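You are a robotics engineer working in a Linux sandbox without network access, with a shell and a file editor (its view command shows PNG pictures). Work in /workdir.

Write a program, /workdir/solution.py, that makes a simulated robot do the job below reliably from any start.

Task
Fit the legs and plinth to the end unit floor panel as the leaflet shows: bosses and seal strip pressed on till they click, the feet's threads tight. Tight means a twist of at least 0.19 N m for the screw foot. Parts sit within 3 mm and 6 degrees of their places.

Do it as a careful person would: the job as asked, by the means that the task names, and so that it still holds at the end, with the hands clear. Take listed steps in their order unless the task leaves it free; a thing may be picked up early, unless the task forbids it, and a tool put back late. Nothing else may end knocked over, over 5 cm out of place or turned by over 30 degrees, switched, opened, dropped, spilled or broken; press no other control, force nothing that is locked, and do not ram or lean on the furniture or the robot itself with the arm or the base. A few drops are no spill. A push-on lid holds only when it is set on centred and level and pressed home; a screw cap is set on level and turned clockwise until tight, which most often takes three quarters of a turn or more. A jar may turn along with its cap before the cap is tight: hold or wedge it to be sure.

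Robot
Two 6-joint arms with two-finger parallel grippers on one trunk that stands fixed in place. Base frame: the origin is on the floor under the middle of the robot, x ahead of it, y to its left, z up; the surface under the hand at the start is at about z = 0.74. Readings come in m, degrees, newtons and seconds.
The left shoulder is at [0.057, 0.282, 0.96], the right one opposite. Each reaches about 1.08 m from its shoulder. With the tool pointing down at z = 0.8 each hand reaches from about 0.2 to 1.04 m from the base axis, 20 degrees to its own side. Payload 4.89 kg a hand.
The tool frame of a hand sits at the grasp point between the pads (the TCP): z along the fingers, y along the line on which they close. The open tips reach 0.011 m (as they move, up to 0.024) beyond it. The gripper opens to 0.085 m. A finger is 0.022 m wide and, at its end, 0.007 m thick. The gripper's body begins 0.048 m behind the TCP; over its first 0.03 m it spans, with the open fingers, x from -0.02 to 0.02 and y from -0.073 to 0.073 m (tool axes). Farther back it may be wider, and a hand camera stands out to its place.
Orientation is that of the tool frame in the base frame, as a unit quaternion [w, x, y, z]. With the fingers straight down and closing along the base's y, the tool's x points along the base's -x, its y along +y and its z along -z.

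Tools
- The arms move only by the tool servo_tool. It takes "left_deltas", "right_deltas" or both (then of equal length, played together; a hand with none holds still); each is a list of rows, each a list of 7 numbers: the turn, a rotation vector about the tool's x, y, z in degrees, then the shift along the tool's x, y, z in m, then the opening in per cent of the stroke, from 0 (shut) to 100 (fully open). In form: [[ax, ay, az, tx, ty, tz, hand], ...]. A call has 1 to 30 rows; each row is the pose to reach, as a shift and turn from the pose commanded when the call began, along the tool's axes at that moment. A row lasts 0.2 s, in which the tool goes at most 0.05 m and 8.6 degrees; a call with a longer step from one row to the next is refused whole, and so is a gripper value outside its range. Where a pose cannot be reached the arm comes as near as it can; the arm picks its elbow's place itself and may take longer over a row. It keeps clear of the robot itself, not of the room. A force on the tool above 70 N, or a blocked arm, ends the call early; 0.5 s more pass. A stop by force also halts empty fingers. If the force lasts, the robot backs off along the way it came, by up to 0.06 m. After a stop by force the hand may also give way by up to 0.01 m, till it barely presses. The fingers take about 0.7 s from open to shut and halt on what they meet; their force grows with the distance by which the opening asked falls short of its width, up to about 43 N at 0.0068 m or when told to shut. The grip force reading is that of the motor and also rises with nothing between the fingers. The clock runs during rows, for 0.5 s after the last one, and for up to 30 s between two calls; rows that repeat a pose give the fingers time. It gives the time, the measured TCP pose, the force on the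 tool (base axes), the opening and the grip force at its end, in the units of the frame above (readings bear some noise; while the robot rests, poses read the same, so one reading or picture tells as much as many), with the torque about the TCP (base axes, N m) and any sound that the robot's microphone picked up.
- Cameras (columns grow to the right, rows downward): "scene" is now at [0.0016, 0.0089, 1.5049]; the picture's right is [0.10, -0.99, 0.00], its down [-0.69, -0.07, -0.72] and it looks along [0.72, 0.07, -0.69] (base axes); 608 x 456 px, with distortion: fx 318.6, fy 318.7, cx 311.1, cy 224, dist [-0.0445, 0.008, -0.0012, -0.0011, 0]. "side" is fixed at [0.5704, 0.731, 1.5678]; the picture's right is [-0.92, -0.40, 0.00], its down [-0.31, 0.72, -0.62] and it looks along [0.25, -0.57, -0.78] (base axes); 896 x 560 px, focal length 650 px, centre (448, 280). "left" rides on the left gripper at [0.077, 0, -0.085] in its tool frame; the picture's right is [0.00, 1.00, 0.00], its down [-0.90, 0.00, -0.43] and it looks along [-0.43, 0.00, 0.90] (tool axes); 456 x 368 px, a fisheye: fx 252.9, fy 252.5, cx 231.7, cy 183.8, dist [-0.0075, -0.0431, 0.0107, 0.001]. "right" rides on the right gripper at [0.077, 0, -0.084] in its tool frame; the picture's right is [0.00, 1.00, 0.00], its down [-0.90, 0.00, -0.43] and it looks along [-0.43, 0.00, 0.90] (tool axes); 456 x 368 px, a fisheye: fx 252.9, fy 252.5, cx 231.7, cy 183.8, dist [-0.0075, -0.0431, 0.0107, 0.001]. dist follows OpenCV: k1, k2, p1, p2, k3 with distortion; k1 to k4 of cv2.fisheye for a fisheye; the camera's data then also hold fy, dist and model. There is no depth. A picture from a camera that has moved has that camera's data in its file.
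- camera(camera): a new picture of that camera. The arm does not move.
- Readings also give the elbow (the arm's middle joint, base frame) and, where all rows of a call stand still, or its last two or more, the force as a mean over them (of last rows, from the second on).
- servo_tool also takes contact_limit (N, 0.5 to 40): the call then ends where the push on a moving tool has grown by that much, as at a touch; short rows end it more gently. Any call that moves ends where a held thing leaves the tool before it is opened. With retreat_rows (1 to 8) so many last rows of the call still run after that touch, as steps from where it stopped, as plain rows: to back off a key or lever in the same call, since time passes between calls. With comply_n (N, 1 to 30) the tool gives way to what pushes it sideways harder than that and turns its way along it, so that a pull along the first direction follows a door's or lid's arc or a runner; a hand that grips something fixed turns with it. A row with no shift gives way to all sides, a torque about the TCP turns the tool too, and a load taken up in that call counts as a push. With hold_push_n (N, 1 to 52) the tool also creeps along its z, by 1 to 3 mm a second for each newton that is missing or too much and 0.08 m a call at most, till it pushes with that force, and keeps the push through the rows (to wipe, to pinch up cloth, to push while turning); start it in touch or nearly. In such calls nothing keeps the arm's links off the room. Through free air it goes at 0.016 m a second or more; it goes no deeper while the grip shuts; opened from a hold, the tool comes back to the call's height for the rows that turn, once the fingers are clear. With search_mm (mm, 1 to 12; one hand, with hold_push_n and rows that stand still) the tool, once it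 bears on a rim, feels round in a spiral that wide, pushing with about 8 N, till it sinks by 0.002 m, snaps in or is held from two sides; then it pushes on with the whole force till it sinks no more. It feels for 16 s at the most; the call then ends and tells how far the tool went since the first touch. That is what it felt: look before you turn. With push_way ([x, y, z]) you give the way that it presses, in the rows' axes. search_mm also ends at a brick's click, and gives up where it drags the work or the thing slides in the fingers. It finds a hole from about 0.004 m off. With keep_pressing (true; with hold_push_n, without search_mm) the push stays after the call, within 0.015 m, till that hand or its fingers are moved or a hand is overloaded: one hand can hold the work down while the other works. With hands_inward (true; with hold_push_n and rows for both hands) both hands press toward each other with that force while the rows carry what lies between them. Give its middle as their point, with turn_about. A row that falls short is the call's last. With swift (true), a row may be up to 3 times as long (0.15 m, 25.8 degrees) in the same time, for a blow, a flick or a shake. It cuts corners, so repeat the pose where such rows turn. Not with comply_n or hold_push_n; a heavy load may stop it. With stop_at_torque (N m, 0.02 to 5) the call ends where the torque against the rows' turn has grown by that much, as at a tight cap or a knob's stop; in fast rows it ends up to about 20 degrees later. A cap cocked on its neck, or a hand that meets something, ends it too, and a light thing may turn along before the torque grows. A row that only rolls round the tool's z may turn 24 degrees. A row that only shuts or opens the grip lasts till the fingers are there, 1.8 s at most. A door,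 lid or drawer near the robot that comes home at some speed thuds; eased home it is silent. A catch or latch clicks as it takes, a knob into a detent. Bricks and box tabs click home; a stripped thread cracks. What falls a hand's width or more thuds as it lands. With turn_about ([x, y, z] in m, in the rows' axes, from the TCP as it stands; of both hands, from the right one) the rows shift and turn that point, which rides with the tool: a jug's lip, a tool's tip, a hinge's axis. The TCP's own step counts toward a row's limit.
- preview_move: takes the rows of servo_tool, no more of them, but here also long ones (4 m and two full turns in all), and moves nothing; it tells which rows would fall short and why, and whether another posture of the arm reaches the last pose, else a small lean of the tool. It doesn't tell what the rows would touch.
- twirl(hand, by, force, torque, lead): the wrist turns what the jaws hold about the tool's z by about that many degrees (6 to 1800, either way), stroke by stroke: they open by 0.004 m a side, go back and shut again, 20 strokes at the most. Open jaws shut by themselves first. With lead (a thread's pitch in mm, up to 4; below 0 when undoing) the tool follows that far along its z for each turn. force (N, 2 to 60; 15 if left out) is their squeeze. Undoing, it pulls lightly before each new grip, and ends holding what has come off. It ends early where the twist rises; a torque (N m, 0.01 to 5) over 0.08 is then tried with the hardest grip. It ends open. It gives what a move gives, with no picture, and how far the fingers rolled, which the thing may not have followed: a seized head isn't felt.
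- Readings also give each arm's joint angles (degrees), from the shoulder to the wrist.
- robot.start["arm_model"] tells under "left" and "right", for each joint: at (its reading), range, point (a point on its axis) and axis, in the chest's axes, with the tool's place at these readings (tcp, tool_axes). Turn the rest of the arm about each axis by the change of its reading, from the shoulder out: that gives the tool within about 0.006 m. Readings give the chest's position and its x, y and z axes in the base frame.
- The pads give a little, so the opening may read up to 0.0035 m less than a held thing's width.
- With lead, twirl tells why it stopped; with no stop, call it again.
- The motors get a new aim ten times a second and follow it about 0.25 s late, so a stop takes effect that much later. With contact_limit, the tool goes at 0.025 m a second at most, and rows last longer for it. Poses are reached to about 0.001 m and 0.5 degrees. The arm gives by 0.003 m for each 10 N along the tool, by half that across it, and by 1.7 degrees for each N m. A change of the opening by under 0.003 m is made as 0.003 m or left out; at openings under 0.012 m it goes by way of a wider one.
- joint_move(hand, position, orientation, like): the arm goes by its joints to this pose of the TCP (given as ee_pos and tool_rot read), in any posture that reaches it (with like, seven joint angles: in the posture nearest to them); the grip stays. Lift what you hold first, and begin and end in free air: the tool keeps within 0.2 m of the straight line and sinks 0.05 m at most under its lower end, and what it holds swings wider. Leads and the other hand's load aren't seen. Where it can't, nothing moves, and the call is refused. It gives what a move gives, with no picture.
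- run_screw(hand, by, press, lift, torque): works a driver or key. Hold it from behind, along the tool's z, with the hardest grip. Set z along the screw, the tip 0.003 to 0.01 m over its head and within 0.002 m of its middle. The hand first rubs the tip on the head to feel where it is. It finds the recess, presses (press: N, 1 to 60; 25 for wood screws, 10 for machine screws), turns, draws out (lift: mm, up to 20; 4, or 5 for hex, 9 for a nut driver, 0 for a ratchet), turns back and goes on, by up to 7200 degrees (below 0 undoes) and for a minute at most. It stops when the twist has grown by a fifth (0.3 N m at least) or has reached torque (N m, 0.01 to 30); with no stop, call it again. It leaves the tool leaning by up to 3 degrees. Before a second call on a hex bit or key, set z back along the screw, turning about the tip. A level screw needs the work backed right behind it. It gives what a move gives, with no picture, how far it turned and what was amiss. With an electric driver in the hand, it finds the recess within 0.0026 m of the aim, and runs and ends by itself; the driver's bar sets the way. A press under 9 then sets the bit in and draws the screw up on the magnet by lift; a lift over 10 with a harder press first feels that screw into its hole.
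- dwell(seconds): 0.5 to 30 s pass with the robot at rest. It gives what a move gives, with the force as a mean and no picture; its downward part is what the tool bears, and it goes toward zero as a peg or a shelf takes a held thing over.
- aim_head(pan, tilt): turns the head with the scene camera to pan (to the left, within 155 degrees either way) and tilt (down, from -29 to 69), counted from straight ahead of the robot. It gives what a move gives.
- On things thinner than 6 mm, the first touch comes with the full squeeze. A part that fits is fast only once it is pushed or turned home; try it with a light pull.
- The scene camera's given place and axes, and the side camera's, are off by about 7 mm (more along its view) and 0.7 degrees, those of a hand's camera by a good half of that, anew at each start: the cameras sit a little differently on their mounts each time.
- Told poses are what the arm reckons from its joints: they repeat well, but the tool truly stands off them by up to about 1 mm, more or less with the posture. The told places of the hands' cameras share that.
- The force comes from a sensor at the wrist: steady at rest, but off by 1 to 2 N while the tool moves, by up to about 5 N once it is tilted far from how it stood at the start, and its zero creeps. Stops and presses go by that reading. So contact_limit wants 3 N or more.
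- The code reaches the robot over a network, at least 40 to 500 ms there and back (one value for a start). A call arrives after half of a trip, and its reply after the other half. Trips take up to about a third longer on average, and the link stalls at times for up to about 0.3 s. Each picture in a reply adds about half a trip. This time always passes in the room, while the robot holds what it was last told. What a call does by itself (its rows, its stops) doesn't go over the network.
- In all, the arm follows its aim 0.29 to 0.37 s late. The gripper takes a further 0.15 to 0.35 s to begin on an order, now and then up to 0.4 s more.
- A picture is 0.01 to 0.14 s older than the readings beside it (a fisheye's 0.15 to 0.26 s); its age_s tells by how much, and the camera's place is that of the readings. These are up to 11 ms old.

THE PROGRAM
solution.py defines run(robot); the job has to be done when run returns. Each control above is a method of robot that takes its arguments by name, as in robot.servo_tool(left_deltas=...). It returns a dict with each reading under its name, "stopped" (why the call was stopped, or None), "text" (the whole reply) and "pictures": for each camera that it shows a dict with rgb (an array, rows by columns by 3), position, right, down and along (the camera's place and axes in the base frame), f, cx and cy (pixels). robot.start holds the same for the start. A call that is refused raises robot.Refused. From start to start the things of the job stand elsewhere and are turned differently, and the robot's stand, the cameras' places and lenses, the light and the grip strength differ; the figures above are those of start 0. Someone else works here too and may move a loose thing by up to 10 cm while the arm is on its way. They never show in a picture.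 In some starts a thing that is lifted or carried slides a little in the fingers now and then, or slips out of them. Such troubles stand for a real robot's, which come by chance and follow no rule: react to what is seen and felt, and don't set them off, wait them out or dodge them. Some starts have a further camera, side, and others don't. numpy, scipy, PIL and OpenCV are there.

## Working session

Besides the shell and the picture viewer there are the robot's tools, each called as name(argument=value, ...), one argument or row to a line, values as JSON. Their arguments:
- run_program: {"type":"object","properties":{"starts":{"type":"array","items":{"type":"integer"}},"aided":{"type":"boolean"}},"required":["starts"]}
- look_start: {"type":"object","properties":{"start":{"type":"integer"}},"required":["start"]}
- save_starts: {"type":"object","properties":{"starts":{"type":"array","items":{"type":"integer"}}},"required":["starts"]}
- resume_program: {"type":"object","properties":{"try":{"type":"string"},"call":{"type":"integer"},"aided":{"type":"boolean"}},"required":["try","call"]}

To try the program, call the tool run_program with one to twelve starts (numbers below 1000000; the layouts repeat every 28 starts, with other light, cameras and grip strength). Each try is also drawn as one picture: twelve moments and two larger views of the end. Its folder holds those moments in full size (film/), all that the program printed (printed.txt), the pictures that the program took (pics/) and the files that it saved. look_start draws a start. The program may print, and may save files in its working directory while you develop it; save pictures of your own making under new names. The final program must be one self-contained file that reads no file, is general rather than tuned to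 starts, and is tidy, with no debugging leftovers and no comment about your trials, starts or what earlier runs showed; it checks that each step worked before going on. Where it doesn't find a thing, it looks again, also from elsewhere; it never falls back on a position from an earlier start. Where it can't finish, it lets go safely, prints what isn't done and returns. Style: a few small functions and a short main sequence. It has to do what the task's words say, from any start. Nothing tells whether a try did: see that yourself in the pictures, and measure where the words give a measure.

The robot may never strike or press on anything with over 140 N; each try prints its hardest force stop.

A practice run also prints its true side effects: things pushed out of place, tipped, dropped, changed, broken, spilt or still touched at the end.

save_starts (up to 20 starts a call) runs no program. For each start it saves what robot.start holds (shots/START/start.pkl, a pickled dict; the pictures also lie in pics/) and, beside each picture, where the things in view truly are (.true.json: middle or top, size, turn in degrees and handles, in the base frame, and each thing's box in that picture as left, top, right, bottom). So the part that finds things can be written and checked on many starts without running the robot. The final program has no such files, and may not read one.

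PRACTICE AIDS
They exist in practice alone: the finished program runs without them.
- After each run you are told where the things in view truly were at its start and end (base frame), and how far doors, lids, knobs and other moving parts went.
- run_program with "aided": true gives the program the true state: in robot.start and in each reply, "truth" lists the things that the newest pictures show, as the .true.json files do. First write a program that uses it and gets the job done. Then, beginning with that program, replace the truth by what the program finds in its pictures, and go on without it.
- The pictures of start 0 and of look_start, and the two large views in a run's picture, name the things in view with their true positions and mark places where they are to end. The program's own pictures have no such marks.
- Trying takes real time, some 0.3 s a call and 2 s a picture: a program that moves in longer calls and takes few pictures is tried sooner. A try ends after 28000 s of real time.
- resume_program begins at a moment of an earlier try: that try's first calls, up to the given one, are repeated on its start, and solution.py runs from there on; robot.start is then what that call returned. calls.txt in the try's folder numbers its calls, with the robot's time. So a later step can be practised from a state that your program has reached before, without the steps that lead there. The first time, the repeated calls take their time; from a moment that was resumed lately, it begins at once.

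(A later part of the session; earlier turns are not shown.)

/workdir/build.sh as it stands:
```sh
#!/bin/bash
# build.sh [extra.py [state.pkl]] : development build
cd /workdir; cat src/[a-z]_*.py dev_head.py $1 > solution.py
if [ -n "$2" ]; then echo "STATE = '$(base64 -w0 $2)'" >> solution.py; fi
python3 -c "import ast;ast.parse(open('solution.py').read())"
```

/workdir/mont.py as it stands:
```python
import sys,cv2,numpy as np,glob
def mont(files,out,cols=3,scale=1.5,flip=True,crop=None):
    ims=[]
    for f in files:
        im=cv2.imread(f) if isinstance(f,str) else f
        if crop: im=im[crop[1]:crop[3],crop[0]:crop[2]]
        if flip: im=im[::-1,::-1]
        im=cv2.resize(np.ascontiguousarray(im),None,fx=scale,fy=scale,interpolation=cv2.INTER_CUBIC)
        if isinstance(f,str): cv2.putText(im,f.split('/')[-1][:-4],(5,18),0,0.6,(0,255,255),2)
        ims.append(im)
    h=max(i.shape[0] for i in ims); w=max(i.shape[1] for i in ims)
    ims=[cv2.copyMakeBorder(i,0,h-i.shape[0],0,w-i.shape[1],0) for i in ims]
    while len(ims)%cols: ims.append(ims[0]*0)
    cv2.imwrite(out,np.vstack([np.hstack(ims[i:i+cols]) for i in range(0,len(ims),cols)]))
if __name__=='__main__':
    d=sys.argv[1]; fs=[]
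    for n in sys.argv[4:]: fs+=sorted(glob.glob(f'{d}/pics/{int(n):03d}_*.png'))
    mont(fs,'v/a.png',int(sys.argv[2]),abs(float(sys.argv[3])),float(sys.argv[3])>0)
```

```bash
cd /workdir && cat ex7.py; echo -------; cat ex8.py; echo; echo -----; cat t_plan.py; echo ----; cat mock.py; echo ----; cat off.py; ls runs
```

```text
def run(robot):
    cell,resumed=restore(robot)
    R=cell.readings; arm=cell.arms[1]
    def st(t): log(t,'t',R['time_s'],'D',1000*(inv(edge)@arm.pose)[2,3],'w',R[arm.name+'_gripper_width'],'F',arm.force,'T',np.array(R[arm.name+'_torque']))
    board=cell.all(BOARD)[0]; cell.furniture=furniture(board.pose)
    for half,lean,back in ((0,-25,0.004),(0,-25,0.007),(0,-42,0.0),(0,-42,0.004),(180,42,0.0)):
        G=shift(-0.006,0,0.14)@turn(Z,half)@DOWN@turn(Y,lean)
        if half: log(arm.slack(board.pose@G@shift(z=0.02)),arm.posture(board.pose@G))
        arm.travel(board.pose@G@shift(z=-0.045), cell.room(), 0.054)
        board.pose, score = settle(BOARD, board.pose, [arm.look()], cell.others(board))
        edge=board.pose@G; log('==',half,lean,back,score,board.pose[:3,3])
        arm.line(edge@shift(z=0.026),contact_limit=4); st('in')
        if back: arm.line(arm.pose@shift(z=-back))
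        arm.fingers(0.085); st('85')
        hold=Hold(arm,board,None,board.pose); p0=arm.pose
        arm.line(shift(z=0.01)@p0,step=0.01); st('up')
        arm.play([arm.pose]*15); st('wait')
        if arm.opening<0.07:
            inspect(cell,hold)
        arm.line(p0)
        arm.fingers(0.05); arm.line(arm.pose@shift(z=-0.06))
-------
def where(hold,goal,t): log('  ',t,(hold.pose[:3,3]-goal[:3,3])*1000,'F',hold.arm.force,'w',hold.arm.opening)
def best(cell,shape,seat):
    m=None
    for p in [p for p in cell.all(shape) if not p.fitted]: m=fitting_move(cell,p,seat,limit=m.cost if m else 20) or m
    return m
def after(cell,part,arm,sp):
    v=arm.look(); p,s=fit(part.shape,part.pose,[v],sp,others=cell.others(part)); log('  after k%d'%keep('after',v,parts=dump(cell),index=cell.parts.index(part),pose=p),s,mm(inv(part.pose)@p)); return p
def grab(cell,shape,s):
    for k in range(3):
        try:
            m=best(cell,shape,s); return m,pick(cell,m)
        except Trouble as t:
            log('TROUBLE',str(t)); cell.hold=None; survey(cell)
def run(robot):
    cell,resumed=restore(robot); P=cell.panel.pose
    for t in cell.all(TUBE): t.pose=shift(z=0.002)@t.pose
    for a in cell.arms: log(mm(a.mount))
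    for p in cell.parts: p.was,p.fitted=p.fitted,False
    Q=[p for p in cell.parts if p.was]
    for p in Q: p.fitted=True
    cell.board.pose=shift(.983,-.1495,.746); cell.furniture=furniture(cell.board.pose)
    g=cell.all(GRILLE)[0]
    park(cell,stopover_move(cell,g,seats(GRILLE)[0],20))
    for s in seats(RING):
        m,hold=grab(cell,RING,s); arm=hold.arm; goal=line_up(cell,hold,P@s); where(hold,goal,'above')
        hold.move(shift(z=(m.goal-P@s)[2,3])@goal,contact_limit=5); where(hold,goal,'down')
        if hold.height(goal)>0.095:
            hold.push(6,3,search_mm=4); where(hold,goal,'search'); hold.move(shift(z=(m.goal-P@s)[2,3]-hold.height(goal))@hold.pose,contact_limit=5); where(hold,goal,'down')
        arm.look(); truth(cell,'ring'); arm.fingers(0.046); let_go(cell,hold); m.part.pose=P@s; m.part.fitted=True
        m.part.pose=after(cell,m.part,arm,[.001,.001,.003,1,1,8]); truth(cell,'ring')
    for ring,s in ((r,min(seats(RING),key=lambda s:np.linalg.norm((P@s-r.pose)[:3,3]))) for r in cell.all(RING)):
        m=best_reach(cell,ring,peg_grips()); arm=m.arm
        tool=reach(cell,m); arm.fingers(0); log('peg',arm.opening,arm.force)
        arm.line(P@s@m.grip.pose); log('  turned',arm.force); arm.fingers(0.026); arm.line(arm.pose@shift(z=-BACK_OFF)); ring.pose=P@s
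        after(cell,ring,arm,[.001,.001,.003,1,1,8]); truth(cell,'ring')
    save(cell,'rings')
    s=seats(BOARD)[0]; m,hold=grab(cell,BOARD,s); arm=hold.arm; goal=line_up(cell,hold,P@s); where(hold,goal,'above')
    hold.move(shift(z=-0.004)@goal,contact_limit=7); where(hold,goal,'down')
    if abs(hold.height(goal))>0.004: return
    let_go(cell,hold); m.part.pose=P@s; m.part.fitted=True
    m.part.pose=after(cell,m.part,arm,[.002,.002,.002,1,1,1]); truth(cell,'ring','board')
    save(cell,'board')
    s=seats(GRILLE)[0]; m,hold=grab(cell,GRILLE,s); arm=hold.arm; goal=line_up(cell,hold,m.goal); where(hold,goal,'above')
    hold.move(shift(z=-0.003)@goal,contact_limit=5); where(hold,goal,'down')
    if hold.height(goal)>0.04: hold.push(8,3,search_mm=3); where(hold,goal,'search')
    hold.move(shift(z=-0.003-hold.height(goal))@hold.pose,contact_limit=7); where(hold,goal,'down')
    hold.push(8); where(hold,goal,'push')
    let_go(cell,hold); m.part.pose=P@s; m.part.fitted=True
    after(cell,m.part,arm,[.002,.002,.002,1,1,1]); truth(cell,'grille','board')
    save(cell,'grille')
    s=seats(STRIP)[0]; m,hold=grab(cell,STRIP,s); arm=hold.arm; goal=line_up(cell,hold,m.goal); where(hold,goal,'above')
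    hold.move(shift(z=-0.003)@goal,contact_limit=5); where(hold,goal,'down'); arm.look()
    for f in (10,20,30):
        c=hold.push(f); where(hold,goal,'push %d'%f)
        if c: break
    let_go(cell,hold); m.part.pose=P@s; m.part.fitted=True
    after(cell,m.part,arm,[.002,.002,.002,1,1,1]); truth(cell,'strip','board'); arm.robot.camera(camera='side')
    save(cell,'strip')

-----
from off import *
from mock import Mock
import time
NAMES={'end unit floor panel':PANEL,'leg boss':BOSS,'leg tube':TUBE,'screw foot':FOOT,'plinth peg ring':RING,'notched plinth board':BOARD,'plinth vent grille':GRILLE}
def truecell(n,rng=None):
    r=Mock(n); cell=Cell(r); rng=rng or np.random.default_rng(n)
    for t in r.start['truth']:
        sh=NAMES[t['name']]; R=turn(Z,t['yaw']+90)@turn(Y,t['tilt']); c=(sh.points.min(0)+sh.points.max(0))/2
        cell.parts.append(Part(sh,shift(*t['centre'])@R@shift(*-c)))
    cell.parts.append(Part(STRIP,shift(cell.panel.pose[0,3]-0.155,cell.panel.pose[1,3],TABLE)))
    B=cell.all(BOARD)[0].pose; cell.furniture=furniture(B)
    cell.parts.append(Part(FOOT,shift(0.906,B[1,3]-0.247,TABLE)))
    if any(overlap(cell.parts[-1],p) for p in cell.parts[:-1]): cell.parts[-1].pose=shift(0.965,B[1,3]-0.13,TABLE)
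    return cell
def lean(m): return round(np.degrees(np.arctan2(m.grip.pose[:3,2]@unit(np.cross(m.grip.pose[:3,1],-Z)),-m.grip.pose[2,2])))
def fmt(m): return f'{m.arm.name[0]}{lean(m)}:{m.cost:.1f}' if m else 'XXX'
def both_ways(cell,p,s):
    m=fitting_move(cell,p,s); o=p.shape.name.split()[-1]+' '+fmt(m)
    if not m or m.cost>5:
        m=stopover_move(cell,p,s,m.cost-1 if m else 20); o+=' park '+fmt(m)
        if m:
            o+=' tip%.0f x%.0f'%(tilt(m.start),1000*(inv(cell.panel.pose)@m.goal)[0,3]); p.pose=m.goal; o+=' then '+fmt(fitting_move(cell,p,s))
    return o
if __name__=='__main__':
  for n in map(int,sys.argv[1:]):
    cell=truecell(n); out=[]; t0=time.time(); P=cell.panel.pose
    for sh in ORDER:
        if sh is TUBE:
            for x in (STRIP,GRILLE): out.append(both_ways(cell,cell.all(x)[0],seats(x)[0]))
        if sh is BOARD: out.append(both_ways(cell,cell.board,seats(sh)[0]))
        o=[]
        for s in seats(sh):
            best=None
            for p in [p for p in cell.all(sh) if not p.fitted]: best=fitting_move(cell,p,s,limit=best.cost if best else 20) or best
            p=best.part if best else p; p.pose=P@s; p.fitted=True; o.append(fmt(best))
        out.append(sh.name.split()[-1]+' '+' '.join(o))
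    print(n,' | '.join(out),round(time.time()-t0),flush=True)
----
import pickle,numpy as np
from scipy.spatial.transform import Rotation as Rot
from truths import things
class Mock:
    class Refused(Exception): pass
    def __init__(s,n):
        s.start=pickle.load(open(f'/workdir/shots/{n}/start.pkl','rb')); s.start['truth']=things(n); s.d=dict(s.start); s.calls=0
    def servo_tool(s,**k):
        s.calls+=1
        for h in('left','right'):
            rows=k.get(h+'_deltas')
            if rows is None: continue
            assert 1<=len(rows)<=30
            r=np.array([[0]*7]+rows); R=Rot.from_rotvec(r[:,:3],degrees=True)
            assert np.linalg.norm(np.diff(r[:,3:6],axis=0),axis=1).max()<=0.05,np.linalg.norm(np.diff(r[:,3:6],axis=0),axis=1).max()
            assert np.degrees((R[:-1].inv()*R[1:]).magnitude()).max()<=8.6,np.degrees((R[:-1].inv()*R[1:]).magnitude()).max()
            R0=Rot.from_quat(np.roll(s.d[h+'_tool_rot'],-1))
            s.d[h+'_ee_pos']=list(np.array(s.d[h+'_ee_pos'])+R0.apply(r[-1,3:6])); s.d[h+'_tool_rot']=list(np.roll((R0*R[-1]).as_quat(),1))
            s.d[h+'_gripper_width']=r[-1,6]*0.00085; s.d['time_s']=round(s.d['time_s']+0.2*len(rows)+0.8,1)
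        return dict(s.d)
    def camera(s,camera): return dict(s.d)
----
import json,glob,sys
for f in sorted(glob.glob('/workdir/src/[a-z]_*.py')): exec(compile(open(f).read(),f,'exec'))
def loadp(path):
    p=json.load(open(path.replace('.png','.json'))); p['rgb']=cv2.imread(path)[:,:,::-1].copy(); return p
def loadv(path,mount,opening=0.085):
    p=loadp(path); v=View(p,mount); v.name=path
    if p.get('model')=='fisheye': v.blockers=placed(v.told@inv(CAMERA),hand_solids(opening))
    return v
def overlay(v,items,scale=2,crop=True,gam=0.7):
    im=(255*(np.asarray(v.lens['rgb'])[:,:,::-1]/255.)**gam).astype(np.uint8)
    im=cv2.resize(im,None,fx=scale,fy=scale,interpolation=cv2.INTER_CUBIC); al=[]
    for sh,T in items:
        _,uv,_=v.contour(sh,T); al.append(uv)
        for u in (uv+0.5)*scale-0.5: cv2.circle(im,(int(round(u[0])),int(round(u[1]))),1,(0,0,255),-1)
    al=np.vstack(al)
    if crop and len(al):
        lo=np.maximum((al.min(0)-12)*scale,0).astype(int); hi=((al.max(0)+12)*scale).astype(int); im=im[lo[1]:hi[1],lo[0]:hi[0]]
    return im
from mont import mont
def shapefit(fn,par,poses,views,pspread,mounts=None,reaches=(6,4,3,2,2,2),step=0.002,fixed=(),mspread=(0.004,)*3+(0.5,)*3):
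    """offline: fit shape parameters, several poses and (optionally) camera mounts"""
    names=[k for k in par if k not in fixed]; hs=list(mounts or [])
    sp=np.r_[[0.003]*len(names),np.tile(pspread,len(poses)),np.tile(mspread,len(hs))]; x=np.zeros(len(sp))
    def unpack(x):
        p=dict(par); p.update({k:par[k]+x[i] for i,k in enumerate(names)}); o=len(names)
        Ts=[shift(*T[:3,3])@nudge(x[o+6*i:o+6*i+6])@shift(*-T[:3,3])@T for i,T in enumerate(poses)]; o+=6*len(poses)
        return p,Ts,{h:mounts[h]@nudge(x[o+6*i:o+6*i+6]) for i,h in enumerate(hs)}
    for reach in reaches:
        p,Ts,Ms=unpack(x); sh=Shape(*fn(p),step=step); R=[];E=[];W=[]
        alt=[unpack(x+d) for d in np.diag(sp*1e-3)]; ash=[Shape(*fn(a[0])) for a in alt]
        for v in views:
            h=v.name.split('_')[-1][:-4]
            if h in Ms: v.mount=Ms[h]
            for j,T in enumerate(Ts):
              for k,s in enumerate(sh.drawn):
                one=Shape(sh.solids,step=step); one.drawn=[s]
                pts,uv,n=v.contour(one,T)
                if len(pts)<2: continue
                e,c=v.edges(uv,n,reach); loc=apply(inv(s.pose),pts)/(s.half+1e-12); cols=[]
                for a,b in zip(alt,ash):
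                    q=apply(a[1][j]@b.drawn[k].pose,loc*(b.drawn[k].half+1e-12))
                    cols.append(((v.pixels(apply(inv(v.told@a[2].get(h,v.mount)),q))-uv)*n).sum(1)*1e3)
                R.append(np.column_stack(cols));E.append(e);W.append(c)
        J,e,c=np.vstack(R),np.concatenate(E),np.concatenate(W); st=np.zeros(len(x))
        for width in (reach,0.5*reach,0.3*reach,0.3*reach):
            w=c**2/(1+((e-J@st)/width)**2)**2
            st=np.linalg.solve(J.T@(w[:,None]*J)+np.eye(len(x)),J.T@(w*e)-x/sp)
        x=x+st*sp
    p,Ts,Ms=unpack(x); print('med|e|',np.median(np.abs(e-J@st)).round(2),len(e),{k:round(float(v)*1000,1) for k,v in p.items()})
    for T in Ts: print('   ',np.round(T[:3,3],4),np.round(as_vector(T)[3:],2))
    for h in Ms:
        print('   mount',h,np.round(as_vector(Ms[h])*[1e3,1e3,1e3,1,1,1],2))
    for v in views:
        h=v.name.split('_')[-1][:-4]
        if h in Ms: v.mount=Ms[h]
    return Shape(*fn(p)),Ts,Ms
def multifit(mk,par,items,reaches=(5,4,3,2,2,2),fixed=()):
    """items: (view, pose, spread(6, in pose's own frame)); shared shape parameters"""
    names=[k for k in par if k not in fixed]; n=len(names); sp=np.r_[[.002]*n,np.concatenate([i[2] for i in items])]; x=np.zeros(len(sp))
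    def P(x): return {**par,**{k:par[k]+x[i] for i,k in enumerate(names)}}
    for reach in reaches:
        sh=mk(P(x)); ash=[mk(P(x+d)) for d in np.diag(sp*1e-3)[:n]]; R=[];E=[];W=[]
        for j,(vw,T0,_) in enumerate(items):
            o=n+6*j; T=T0@nudge(x[o:o+6])
            for k,s in enumerate(sh.drawn):
                keep=sh.drawn; sh.drawn=[s]; pts,uv,nr=vw.contour(sh,T); sh.drawn=keep
                if len(pts)<2: continue
                e,c=vw.edges(uv,nr,reach); loc=apply(inv(s.pose),pts)/(s.half+1e-12); J=np.zeros((len(pts),len(x)))
                for i,b in enumerate(ash): J[:,i]=((vw.project(apply(T@b.drawn[k].pose,loc*(b.drawn[k].half+1e-12)))-uv)*nr).sum(1)*1e3
                for i in range(6): J[:,o+i]=((vw.project(apply(T0@nudge(x[o:o+6]+np.eye(6)[i]*sp[o+i]*1e-3),pts))-uv)*nr).sum(1)*1e3
                R.append(J);E.append(e);W.append(c)
        J,e,c=np.vstack(R),np.concatenate(E),np.concatenate(W); st=np.zeros(len(x))
        for width in (reach,.5*reach,.3*reach,.3*reach):
            w=c**2/(1+((e-J@st)/width)**2)**2; st=np.linalg.solve(J.T@(w[:,None]*J)+np.eye(len(x)),J.T@(w*e)-x/sp)
        x=x+st*sp
    print('med',np.median(np.abs(e-J@st)).round(2),{k:round(float(a)*1000,2) for k,a in P(x).items()})
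    print((x[n:].reshape(-1,6)*[1e3,1e3,1e3,1,1,1]).round(2))
    return mk(P(x)),[it[1]@nudge(x[n+6*j:n+6*j+6]) for j,it in enumerate(items)]
import pickle
SHAPES={s.name:s for s in KIT}
def loadk(path):
    d=pickle.load(open(path,'rb')); lens=dict(d['lens'],rgb=cv2.imdecode(np.frombuffer(d['png'],np.uint8),1)[:,:,::-1].copy())
    d['view']=View(lens,d['mount'],[Solid(*b) for b in d['blockers']]); d['view'].name=path; ps=[]
    for n,T,f in d.get('parts',()): p=Part(SHAPES[n],T); p.fitted=f; ps.append(p)
    d['parts']=ps; d['part']=ps[d['index']] if 'index' in d else None
    return d
def mm(T): return (as_vector(T)*[1e3,1e3,1e3,1,1,1]).round(2)
np.set_printoptions(suppress=True, precision=4, linewidth=200)
002_start3
004_start0
005_start2
006_start1
006_start15
006_start23
006_start7
007_start2
008_start2
009_start2
010_start2
011_start2
012_start2
013_start2
014_start2
015_start2
016_start2
017_start2
018_start2
019_start2
020_start2
021_start2
022_start2
023_start2
024_start2
```

```bash
cd /workdir && sed -i 's/    arm.play(\[T@turn(Z,-20\*k) for k in range(1,10)\]); arm.fingers(0); show(.grip.)/    arm.line(T); arm.play([arm.pose@turn(Z,-20*k) for k in range(1,9)]); arm.line(T@turn(Z,-160)); arm.fingers(0); show("grip")/' ex12.py && tail -12 ex12.py && ./build.sh ex12.py runs/020_start2/state_439.pkl && tail -40 runs/023_start2/printed.txt | cut -c1-260; tail -12 runs/023_start2/calls.txt | cut -c1-200
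```

```text
    def feet():
        arm.robot.camera(camera=arm.name)
        print('      true',[(t['name'][-4:], t['centre'], t['yaw'], t['tilt']) for t in arm.robot.last.get('truth') or [] if np.linalg.norm(np.array(t['centre'])[:2]-goal[:2,3])<0.02])
    def show(t): log('  ',t,'z',1000*(arm.pose-goal)[:3,3],arm.force,np.array(arm.readings[arm.name+'_torque']),'roll',arm.posture(arm.pose)[5],arm.opening)
    z=arm.pose[2,3]; T=shift(*goal[:2,3],z)@turn(Z,heading(arm.pose[:3,1])-90)@DOWN
    arm.line(T); arm.play([arm.pose@turn(Z,-20*k) for k in range(1,9)]); arm.line(T@turn(Z,-160)); arm.fingers(0); show("grip")
    for F in (20,40,50):
      for lim in (0.1,0.15,0.2,0.25,0.3,0.4):
        hold.push(F,10); T=arm.pose; show('pushed')
        r=arm.play([T@turn(Z,a) for a in (2,4,6,8,10,12,14,16,18,20)],hold_push_n=F,stop_at_torque=lim); show('F%d lim %.2f %s'%(F,lim,'STOP' if r['stopped'] else '')); feet()
        if not r['stopped'] and lim>0.14: break
    hold.push(1,6); arm.fingers(0.07)
    #445 992s servo_tool {'hold_push_n': 40, 'push_way': [-0.0, 0.0, 1.0]}  
   pushed z [ 1.35  0.61 49.68] [-3.6 -3.3 40.3] [-0.26  0.29 -0.01] roll -139.83 0.0552
    #446 994s servo_tool {'hold_push_n': 40, 'stop_at_torque': 0.33}  
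   15 z [ 1.15  0.61 49.48] [-3.6 -3.6 40.3] [-0.24  0.15  0.04] roll -124.75 0.0552
      true [('tube', [0.74, 0.056, 0.828], -137.0, 1), ('boss', [0.739, 0.055, 0.768], -150.0, 0)]
    #448 996s servo_tool {'hold_push_n': 40, 'stop_at_torque': 0.33}  
   30 z [ 1.15  0.41 48.88] [-4.2 -3.5 40.6] [-0.35  0.26  0.03] roll -109.79 0.0552
      true [('tube', [0.74, 0.056, 0.828], -137.0, 1), ('boss', [0.739, 0.055, 0.768], -150.0, 0)]
    #450 999s servo_tool {'hold_push_n': 40, 'stop_at_torque': 0.33}  
   45 z [ 1.05  0.61 48.78] [-5.  -3.4 40.6] [-0.24  0.26  0.03] roll -94.87 0.0552
      true [('tube', [0.74, 0.056, 0.828], -138.0, 1), ('boss', [0.739, 0.055, 0.768], -150.0, 0)]
    #452 1001s servo_tool {'hold_push_n': 40, 'stop_at_torque': 0.33}  
   60 z [ 0.85  0.71 48.48] [-3.2 -1.5 38.2] [-0.05  0.3   0.04] roll -79.74 0.0552
      true [('tube', [0.74, 0.056, 0.828], -138.0, 1), ('boss', [0.739, 0.055, 0.768], -150.0, 0)]
    #454 1003s servo_tool {'hold_push_n': 40, 'stop_at_torque': 0.33}  
   75 z [ 1.45  1.21 48.38] [-4.  -2.5 40.4] [-0.1   0.14  0.02] roll -64.88 0.0552
      true [('tube', [0.74, 0.056, 0.828], -139.0, 1), ('boss', [0.739, 0.055, 0.768], -150.0, 0)]
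    #456 1005s servo_tool {'hold_push_n': 40, 'stop_at_torque': 0.33}  
   90 z [ 1.35  0.91 48.08] [-2.6 -1.3 38.6] [-0.02  0.17  0.03] roll -49.87 0.0552
      true [('tube', [0.74, 0.056, 0.828], -139.0, 1), ('boss', [0.739, 0.055, 0.768], -150.0, 0)]
    #458 1008s servo_tool {'hold_push_n': 40, 'stop_at_torque': 0.33}  
   105 z [ 1.25  1.11 47.88] [-2.6 -2.3 38.8] [-0.1   0.14  0.  ] roll -34.9 0.0552
      true [('tube', [0.74, 0.056, 0.828], -139.0, 1), ('boss', [0.739, 0.055, 0.768], -150.0, 0)]
    #460 1010s servo_tool {'hold_push_n': 40, 'stop_at_torque': 0.33}  
   120 z [ 1.65  0.91 47.48] [-3.5 -1.8 40.1] [-0.04  0.06  0.03] roll -19.93 0.0552
      true [('tube', [0.74, 0.056, 0.828], -140.0, 1), ('boss', [0.739, 0.055, 0.768], -150.0, 0)]
    #462 1012s servo_tool {'hold_push_n': 40, 'stop_at_torque': 0.33}  
   135 z [ 1.65  1.31 47.28] [-3.  -2.1 40.4] [-0.1   0.1   0.07] roll -5.04 0.0552
      true [('tube', [0.74, 0.056, 0.828], -142.0, 1), ('boss', [0.739, 0.055, 0.768], -150.0, 0)]
    #464 1015s servo_tool {'hold_push_n': 40, 'stop_at_torque': 0.33}  
   150 z [ 1.45  1.11 46.98] [-2.9 -1.  40.2] [-0.07  0.12  0.08] roll 10.07 0.0552
      true [('tube', [0.74, 0.056, 0.828], -153.0, 1), ('boss', [0.739, 0.055, 0.768], -152.0, 0)]
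    #466 1017s servo_tool {'hold_push_n': 40, 'stop_at_torque': 0.33} stopped in row 3 (right hand): the torque grew by the amount asked; the commanded pose is now the measured one 
   165 z [ 2.15  0.81 47.28] [-1.3 -0.6  3.2] [-0.04  0.11  0.  ] roll 21.65 0.0552
      true [('tube', [0.741, 0.056, 0.828], -158.0, 1), ('boss', [0.739, 0.055, 0.768], -154.0, 0)]
   dwell z [ 2.15  0.91 47.28] [-1.2 -0.6  3.2] [-0.03  0.1   0.02] roll 21.67 0.0552
    #469 1022s servo_tool {'hold_push_n': 1, 'push_way': [0.02, -0.0, 1.0]}  
   relaxed z [ 1.85  0.71 47.28] [-0.6 -0.4  2.3] [0.02 0.01 0.01] roll 21.68 0.0552
   open z [ 1.75  0.61 46.28] [0.2 0.  0.1] [ 0.01  0.06 -0.01] roll 21.67 0.0703
      true [('tube', [0.739, 0.055, 0.828], -158.0, 0), ('boss', [0.739, 0.055, 0.768], -154.0, 0)]
528 1011.9 s servo_tool
529 1012.2 s camera
530 1014.9 s servo_tool
531 1015.3 s camera
532 1017.3 s servo_tool
533 1017.6 s camera
534 1019.6 s dwell
535 1021.7 s servo_tool
536 1023.2 s servo_tool
537 1024.6 s dwell
538 1024.9 s camera
539 1025.4 s camera
```

resume_program(
  try="023_start2",
  call=539,
  aided=true,
)

```text
start 2: the program ran to its end; ended at 1121 s after 51 calls; force stops 0; side effects: none; picture: runs/025_start2/film.png
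truly, at the start (base frame, m): end unit floor panel middle [0.8, -0.05, 0.749], turned -90.0 degrees; leg tube middle [0.756, 0.322, 0.805], turned 170.0 degrees; leg tube middle [0.887, 0.33, 0.805], turned -22.0 degrees; leg tube middle [0.631, 0.221, 0.805], turned 46.0 degrees; leg tube middle [0.745, 0.13, 0.805], turned -175.0 degrees; plinth peg ring middle [0.655, -0.253, 0.755], turned 61.0 degrees; plinth peg ring middle [0.719, -0.435, 0.755], turned 92.0 degrees; notched plinth board middle [0.975, -0.15, 0.816], turned -90.0 degrees; plinth vent grille middle [0.969, 0.069, 0.765], turned -110.0 degrees; leg boss middle [0.854, 0.267, 0.768], turned -90.0 degrees; screw foot middle [0.965, -0.407, 0.761], turned 86.0 degrees; leg boss middle [0.854, 0.183, 0.768], turned -90.0 degrees; screw foot middle [0.814, -0.454, 0.761], turned -128.0 degrees; leg boss middle [0.936, 0.267, 0.768], turned -90.0 degrees; screw foot middle [0.906, -0.313, 0.761], turned -90.0 degrees; leg boss middle [0.936, 0.183, 0.768], turned -90.0 degrees
truly, at the end (base frame, m): end unit floor panel middle [0.801, -0.05, 0.749], turned -90.0 degrees; leg tube middle [0.834, 0.054, 0.828], turned 79.0 degrees; leg tube middle [0.74, 0.055, 0.828], turned -83.0 degrees; leg tube middle [0.834, -0.155, 0.828], turned 16.0 degrees; leg tube middle [0.738, -0.155, 0.828], turned 171.0 degrees; plinth peg ring middle [0.845, -0.155, 0.806], turned -90.0 degrees; plinth peg ring middle [0.846, 0.054, 0.806], turned -90.0 degrees; notched plinth board middle [0.882, -0.05, 0.828], turned -90.0 degrees; plinth vent grille middle [0.89, -0.05, 0.873], turned -90.0 degrees; leg boss middle [0.74, 0.055, 0.768], turned -166.0 degrees; screw foot middle [0.965, -0.407, 0.761], turned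 86.0 degrees; leg boss middle [0.834, 0.055, 0.769], turned -105.0 degrees; screw foot middle [0.814, -0.454, 0.761], turned -128.0 degrees; leg boss middle [0.739, -0.155, 0.769], turned -120.0 degrees; screw foot middle [0.906, -0.313, 0.761], turned -90.0 degrees; leg boss middle [0.834, -0.155, 0.769], turned -120.0 degrees
se is now the measured one 
   F50 lim 0.15 STOP z [ 4.55  3.31 16.08] [-2.  -0.7  4.5] [-0.11  0.22 -0.02] roll -69.44 0.0588
      true [('tube', [0.742, 0.056, 0.828], -67.0, 2), ('boss', [0.74, 0.055, 0.768], -162.0, 0)]
    #477 1099s servo_tool {'hold_push_n': 50, 'push_way': [-0.01, 0.01, 1.0]}  
   pushed z [ 4.05  3.41 15.28] [-11.8  -5.6  49.4] [-0.28  0.76 -0.06] roll -69.4 0.0588
    #478 1100s servo_tool {'hold_push_n': 50, 'stop_at_torque': 0.2} stopped in row 3 (right hand): the torque grew by the amount asked; the commanded pose is now the measured one 
   F50 lim 0.20 STOP z [ 4.25  3.51 15.68] [-2.  -0.6  3.7] [-0.13  0.17 -0.02] roll -67.91 0.0588
      true [('tube', [0.742, 0.057, 0.828], -68.0, 2), ('boss', [0.74, 0.055, 0.768], -162.0, 0)]
    #480 1104s servo_tool {'hold_push_n': 50, 'push_way': [-0.01, 0.01, 1.0]}  
   pushed z [ 3.95  4.11 14.98] [-12.5  -5.8  50.9] [-0.35  0.76 -0.06] roll -67.86 0.0588
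    #481 1105s servo_tool {'hold_push_n': 50, 'stop_at_torque': 0.25} stopped in row 3 (right hand): the torque grew by the amount asked; the commanded pose is now the measured one 
   F50 lim 0.25 STOP z [ 4.35  4.21 15.48] [-2.2 -0.2  2.6] [-0.13  0.06 -0.03] roll -65.35 0.0583
      true [('tube', [0.742, 0.057, 0.828], -71.0, 3), ('boss', [0.74, 0.055, 0.768], -162.0, 0)]
    #483 1109s servo_tool {'hold_push_n': 50, 'push_way': [-0.02, 0.0, 1.0]}  
   pushed z [ 4.35  4.41 14.88] [-12.1  -5.6  48.8] [-0.3   0.65 -0.05] roll -65.32 0.0588
    #484 1110s servo_tool {'hold_push_n': 50, 'stop_at_torque': 0.3} stopped in row 3 (right hand): the torque grew by the amount asked; the commanded pose is now the measured one 
   F50 lim 0.30 STOP z [ 4.75  4.31 15.28] [-1.1 -0.5  2.7] [-0.03  0.16  0.  ] roll -63.45 0.0583
      true [('tube', [0.742, 0.057, 0.828], -73.0, 3), ('boss', [0.74, 0.055, 0.768], -163.0, 0)]
    #486 1114s servo_tool {'hold_push_n': 50, 'push_way': [-0.02, -0.0, 1.0]}  
   pushed z [ 4.45  4.31 14.48] [-11.7  -5.8  50.6] [-0.25  0.71 -0.04] roll -63.51 0.0588
    #487 1117s servo_tool {'hold_push_n': 50, 'stop_at_torque': 0.4} stopped in row 7 (right hand): the torque grew by the amount asked; the commanded pose is now the measured one 
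   F50 lim 0.40 STOP z [ 4.95  4.01 14.68] [-1.7 -1.2  2.2] [-0.05  0.03 -0.01] roll -53.45 0.0583
      true [('tube', [0.742, 0.057, 0.828], -83.0, 3), ('boss', [0.74, 0.055, 0.768], -166.0, 0)]
    #489 1120s servo_tool {'hold_push_n': 1, 'push_way': [-0.02, -0.01, 1.0]}
```

```bash
cd /workdir && sed 's/stopped in row/STOP row/; s/(right hand): the torque grew.*//' runs/025_start2/printed.txt | cut -c1-200; tail -3 runs/025_start2/printed.txt
```

```text
   grip z [-0.25  0.31 46.68] [ 0.  -2.5  2.5] [-0.33  0.03 -0.01] roll -138.16 0.0552
    #444 1036s servo_tool {'hold_push_n': 20, 'push_way': [-0.0, -0.01, 1.0]}  
   pushed z [ 0.05  0.11 46.38] [-1.7 -3.  20.6] [-0.39  0.24  0.02] roll -138.32 0.0552
    #445 1037s servo_tool {'hold_push_n': 20, 'stop_at_torque': 0.1} STOP row 3 
   F20 lim 0.10 STOP z [-0.15  0.51 46.68] [ 0.2 -0.5  1.5] [-0.04 -0.01  0.  ] roll -137.31 0.0552
      true [('tube', [0.74, 0.056, 0.828], 1.0, 0), ('boss', [0.739, 0.055, 0.768], -154.0, 0)]
    #447 1040s servo_tool {'hold_push_n': 20, 'push_way': [-0.0, -0.01, 1.0]}  
   pushed z [ 0.25  0.51 46.38] [-2.  -1.6 20.2] [-0.19  0.23  0.  ] roll -137.3 0.0552
    #448 1043s servo_tool {'hold_push_n': 20, 'stop_at_torque': 0.15} STOP row 6 
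   F20 lim 0.15 STOP z [ 0.25  0.71 46.68] [ 0.1 -0.5  1.2] [ 0.   -0.01  0.  ] roll -130.13 0.0552
      true [('tube', [0.74, 0.056, 0.828], -6.0, 0), ('boss', [0.739, 0.055, 0.768], -154.0, 0)]
    #450 1046s servo_tool {'hold_push_n': 20, 'push_way': [-0.01, -0.01, 1.0]}  
   pushed z [ 0.55  0.81 46.38] [-2.2 -1.8 18.8] [-0.09  0.18  0.01] roll -130.27 0.0552
    #451 1051s servo_tool {'hold_push_n': 20, 'stop_at_torque': 0.2}  
   F20 lim 0.20  z [ 0.35  1.11 46.38] [-2.5 -1.2 20.7] [-0.16  0.29  0.03] roll -110.49 0.0552
      true [('tube', [0.74, 0.056, 0.828], -26.0, 0), ('boss', [0.739, 0.055, 0.768], -154.0, 0)]
    #453 1054s servo_tool {'hold_push_n': 40, 'push_way': [-0.01, -0.01, 1.0]}  
   pushed z [ 1.15  1.51 45.88] [-4.3 -3.2 39.8] [-0.15  0.34  0.01] roll -110.44 0.0552
    #454 1055s servo_tool {'hold_push_n': 40, 'stop_at_torque': 0.1} STOP row 2 
   F40 lim 0.10 STOP z [ 1.45  1.41 46.18] [-1.5 -0.9  4.1] [0.   0.18 0.  ] roll -109.94 0.0552
      true [('tube', [0.74, 0.056, 0.828], -26.0, 1), ('boss', [0.739, 0.055, 0.768], -154.0, 0)]
    #456 1059s servo_tool {'hold_push_n': 40, 'push_way': [-0.01, -0.01, 1.0]}  
   pushed z [ 1.75  1.31 45.58] [-5.4 -3.7 39.7] [-0.23  0.43 -0.03] roll -109.93 0.0552
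    #457 1060s servo_tool {'hold_push_n': 40, 'stop_at_torque': 0.15} STOP row 3 
   F40 lim 0.15 STOP z [ 2.15  1.21 45.98] [-2.  -0.6  4.1] [-0.06  0.16 -0.01] roll -109.1 0.0552
      true [('tube', [0.741, 0.056, 0.828], -27.0, 1), ('boss', [0.739, 0.055, 0.768], -154.0, 0)]
    #459 1064s servo_tool {'hold_push_n': 40, 'push_way': [-0.01, -0.0, 1.0]}  
   pushed z [ 2.25  1.41 45.28] [-5.9 -3.8 40. ] [-0.27  0.48 -0.03] roll -109.04 0.0552
    #460 1065s servo_tool {'hold_push_n': 40, 'stop_at_torque': 0.2} STOP row 3 
   F40 lim 0.20 STOP z [ 2.55  1.41 45.78] [-1.  -0.8  3.3] [-0.07  0.14  0.02] roll -107.66 0.0552
      true [('tube', [0.741, 0.056, 0.828], -29.0, 1), ('boss', [0.739, 0.055, 0.768], -154.0, 0)]
    #462 1068s servo_tool {'hold_push_n': 40, 'push_way': [-0.02, -0.0, 1.0]}  
   pushed z [ 2.85  1.71 45.28] [-6.5 -3.7 40.4] [-0.27  0.5   0.  ] roll -107.63 0.0552
    #463 1071s servo_tool {'hold_push_n': 40, 'stop_at_torque': 0.25} STOP row 5 
   F40 lim 0.25 STOP z [ 2.85  1.81 45.68] [-1.2 -0.2  4.2] [-0.13  0.11  0.01] roll -100.77 0.0552
      true [('tube', [0.741, 0.056, 0.828], -36.0, 2), ('boss', [0.739, 0.055, 0.768], -155.0, 0)]
    #465 1074s servo_tool {'hold_push_n': 40, 'push_way': [-0.02, 0.0, 1.0]}  
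   pushed z [ 2.65  2.01 45.18] [-6.7 -4.  39.4] [-0.35  0.43  0.05] roll -100.72 0.0552
    #466 1077s servo_tool {'hold_push_n': 40, 'stop_at_torque': 0.3} STOP row 8 
   F40 lim 0.30 STOP z [ 3.15  1.51 45.48] [-0.7 -0.5  3.5] [-0.16  0.12 -0.01] roll -90.71 0.0552
      true [('tube', [0.741, 0.056, 0.828], -44.0, 2), ('boss', [0.739, 0.055, 0.768], -158.0, 0)]
    #468 1081s servo_tool {'hold_push_n': 40, 'push_way': [-0.02, 0.0, 1.0]}  
   pushed z [ 3.05  1.71 44.98] [-7.2 -3.6 40.2] [-0.32  0.45  0.03] roll -90.68 0.0552
    #469 1085s servo_tool {'hold_push_n': 40, 'stop_at_torque': 0.4}  
   F40 lim 0.40  z [ 2.75  2.21 44.78] [-6.8 -2.2 40.3] [-0.17  0.56  0.11] roll -71.06 0.0552
      true [('tube', [0.741, 0.056, 0.828], -64.0, 2), ('boss', [0.739, 0.055, 0.768], -161.0, 0)]
    #471 1089s servo_tool {'hold_push_n': 50, 'push_way': [-0.01, 0.01, 1.0]}  
   pushed z [ 3.65  3.01 34.68] [-6.4 -2.2 45.3] [-0.06  0.46  0.04] roll -70.81 0.0552
    #472 1090s servo_tool {'hold_push_n': 50, 'stop_at_torque': 0.1} STOP row 2 
   F50 lim 0.10 STOP z [ 4.45  2.91 32.88] [-0.3 -0.5  1.7] [ 0.02  0.08 -0.02] roll -70.53 0.0552
      true [('tube', [0.742, 0.056, 0.828], -64.0, 2), ('boss', [0.739, 0.055, 0.768], -161.0, 0)]
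    #474 1094s servo_tool {'hold_push_n': 50, 'push_way': [-0.02, 0.02, 1.0]}  
   pushed z [ 4.15  3.41 15.58] [-11.2  -4.9  45.3] [-0.32  0.68  0.01] roll -70.31 0.0593
    #475 1095s servo_tool {'hold_push_n': 50, 'stop_at_torque': 0.15} STOP row 3 
   F50 lim 0.15 STOP z [ 4.55  3.31 16.08] [-2.  -0.7  4.5] [-0.11  0.22 -0.02] roll -69.44 0.0588
      true [('tube', [0.742, 0.056, 0.828], -67.0, 2), ('boss', [0.74, 0.055, 0.768], -162.0, 0)]
    #477 1099s servo_tool {'hold_push_n': 50, 'push_way': [-0.01, 0.01, 1.0]}  
   pushed z [ 4.05  3.41 15.28] [-11.8  -5.6  49.4] [-0.28  0.76 -0.06] roll -69.4 0.0588
    #478 1100s servo_tool {'hold_push_n': 50, 'stop_at_torque': 0.2} STOP row 3 
   F50 lim 0.20 STOP z [ 4.25  3.51 15.68] [-2.  -0.6  3.7] [-0.13  0.17 -0.02] roll -67.91 0.0588
      true [('tube', [0.742, 0.057, 0.828], -68.0, 2), ('boss', [0.74, 0.055, 0.768], -162.0, 0)]
    #480 1104s servo_tool {'hold_push_n': 50, 'push_way': [-0.01, 0.01, 1.0]}  
   pushed z [ 3.95  4.11 14.98] [-12.5  -5.8  50.9] [-0.35  0.76 -0.06] roll -67.86 0.0588
    #481 1105s servo_tool {'hold_push_n': 50, 'stop_at_torque': 0.25} STOP row 3 
   F50 lim 0.25 STOP z [ 4.35  4.21 15.48] [-2.2 -0.2  2.6] [-0.13  0.06 -0.03] roll -65.35 0.0583
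      true [('tube', [0.742, 0.057, 0.828], -71.0, 3), ('boss', [0.74, 0.055, 0.768], -162.0, 0)]
    #483 1109s servo_tool {'hold_push_n': 50, 'push_way': [-0.02, 0.0, 1.0]}  
   pushed z [ 4.35  4.41 14.88] [-12.1  -5.6  48.8] [-0.3   0.65 -0.05] roll -65.32 0.0588
    #484 1110s servo_tool {'hold_push_n': 50, 'stop_at_torque': 0.3} STOP row 3 
   F50 lim 0.30 STOP z [ 4.75  4.31 15.28] [-1.1 -0.5  2.7] [-0.03  0.16  0.  ] roll -63.45 0.0583
      true [('tube', [0.742, 0.057, 0.828], -73.0, 3), ('boss', [0.74, 0.055, 0.768], -163.0, 0)]
    #486 1114s servo_tool {'hold_push_n': 50, 'push_way': [-0.02, -0.0, 1.0]}  
   pushed z [ 4.45  4.31 14.48] [-11.7  -5.8  50.6] [-0.25  0.71 -0.04] roll -63.51 0.0588
    #487 1117s servo_tool {'hold_push_n': 50, 'stop_at_torque': 0.4} STOP row 7 
   F50 lim 0.40 STOP z [ 4.95  4.01 14.68] [-1.7 -1.2  2.2] [-0.05  0.03 -0.01] roll -53.45 0.0583
      true [('tube', [0.742, 0.057, 0.828], -83.0, 3), ('boss', [0.74, 0.055, 0.768], -166.0, 0)]
    #489 1120s servo_tool {'hold_push_n': 1, 'push_way': [-0.02, -0.01, 1.0]}  
   F50 lim 0.40 STOP z [ 4.95  4.01 14.68] [-1.7 -1.2  2.2] [-0.05  0.03 -0.01] roll -53.45 0.0583
      true [('tube', [0.742, 0.057, 0.828], -83.0, 3), ('boss', [0.74, 0.055, 0.768], -166.0, 0)]
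    #489 1120s servo_tool {'hold_push_n': 1, 'push_way': [-0.02, -0.01, 1.0]}  
```

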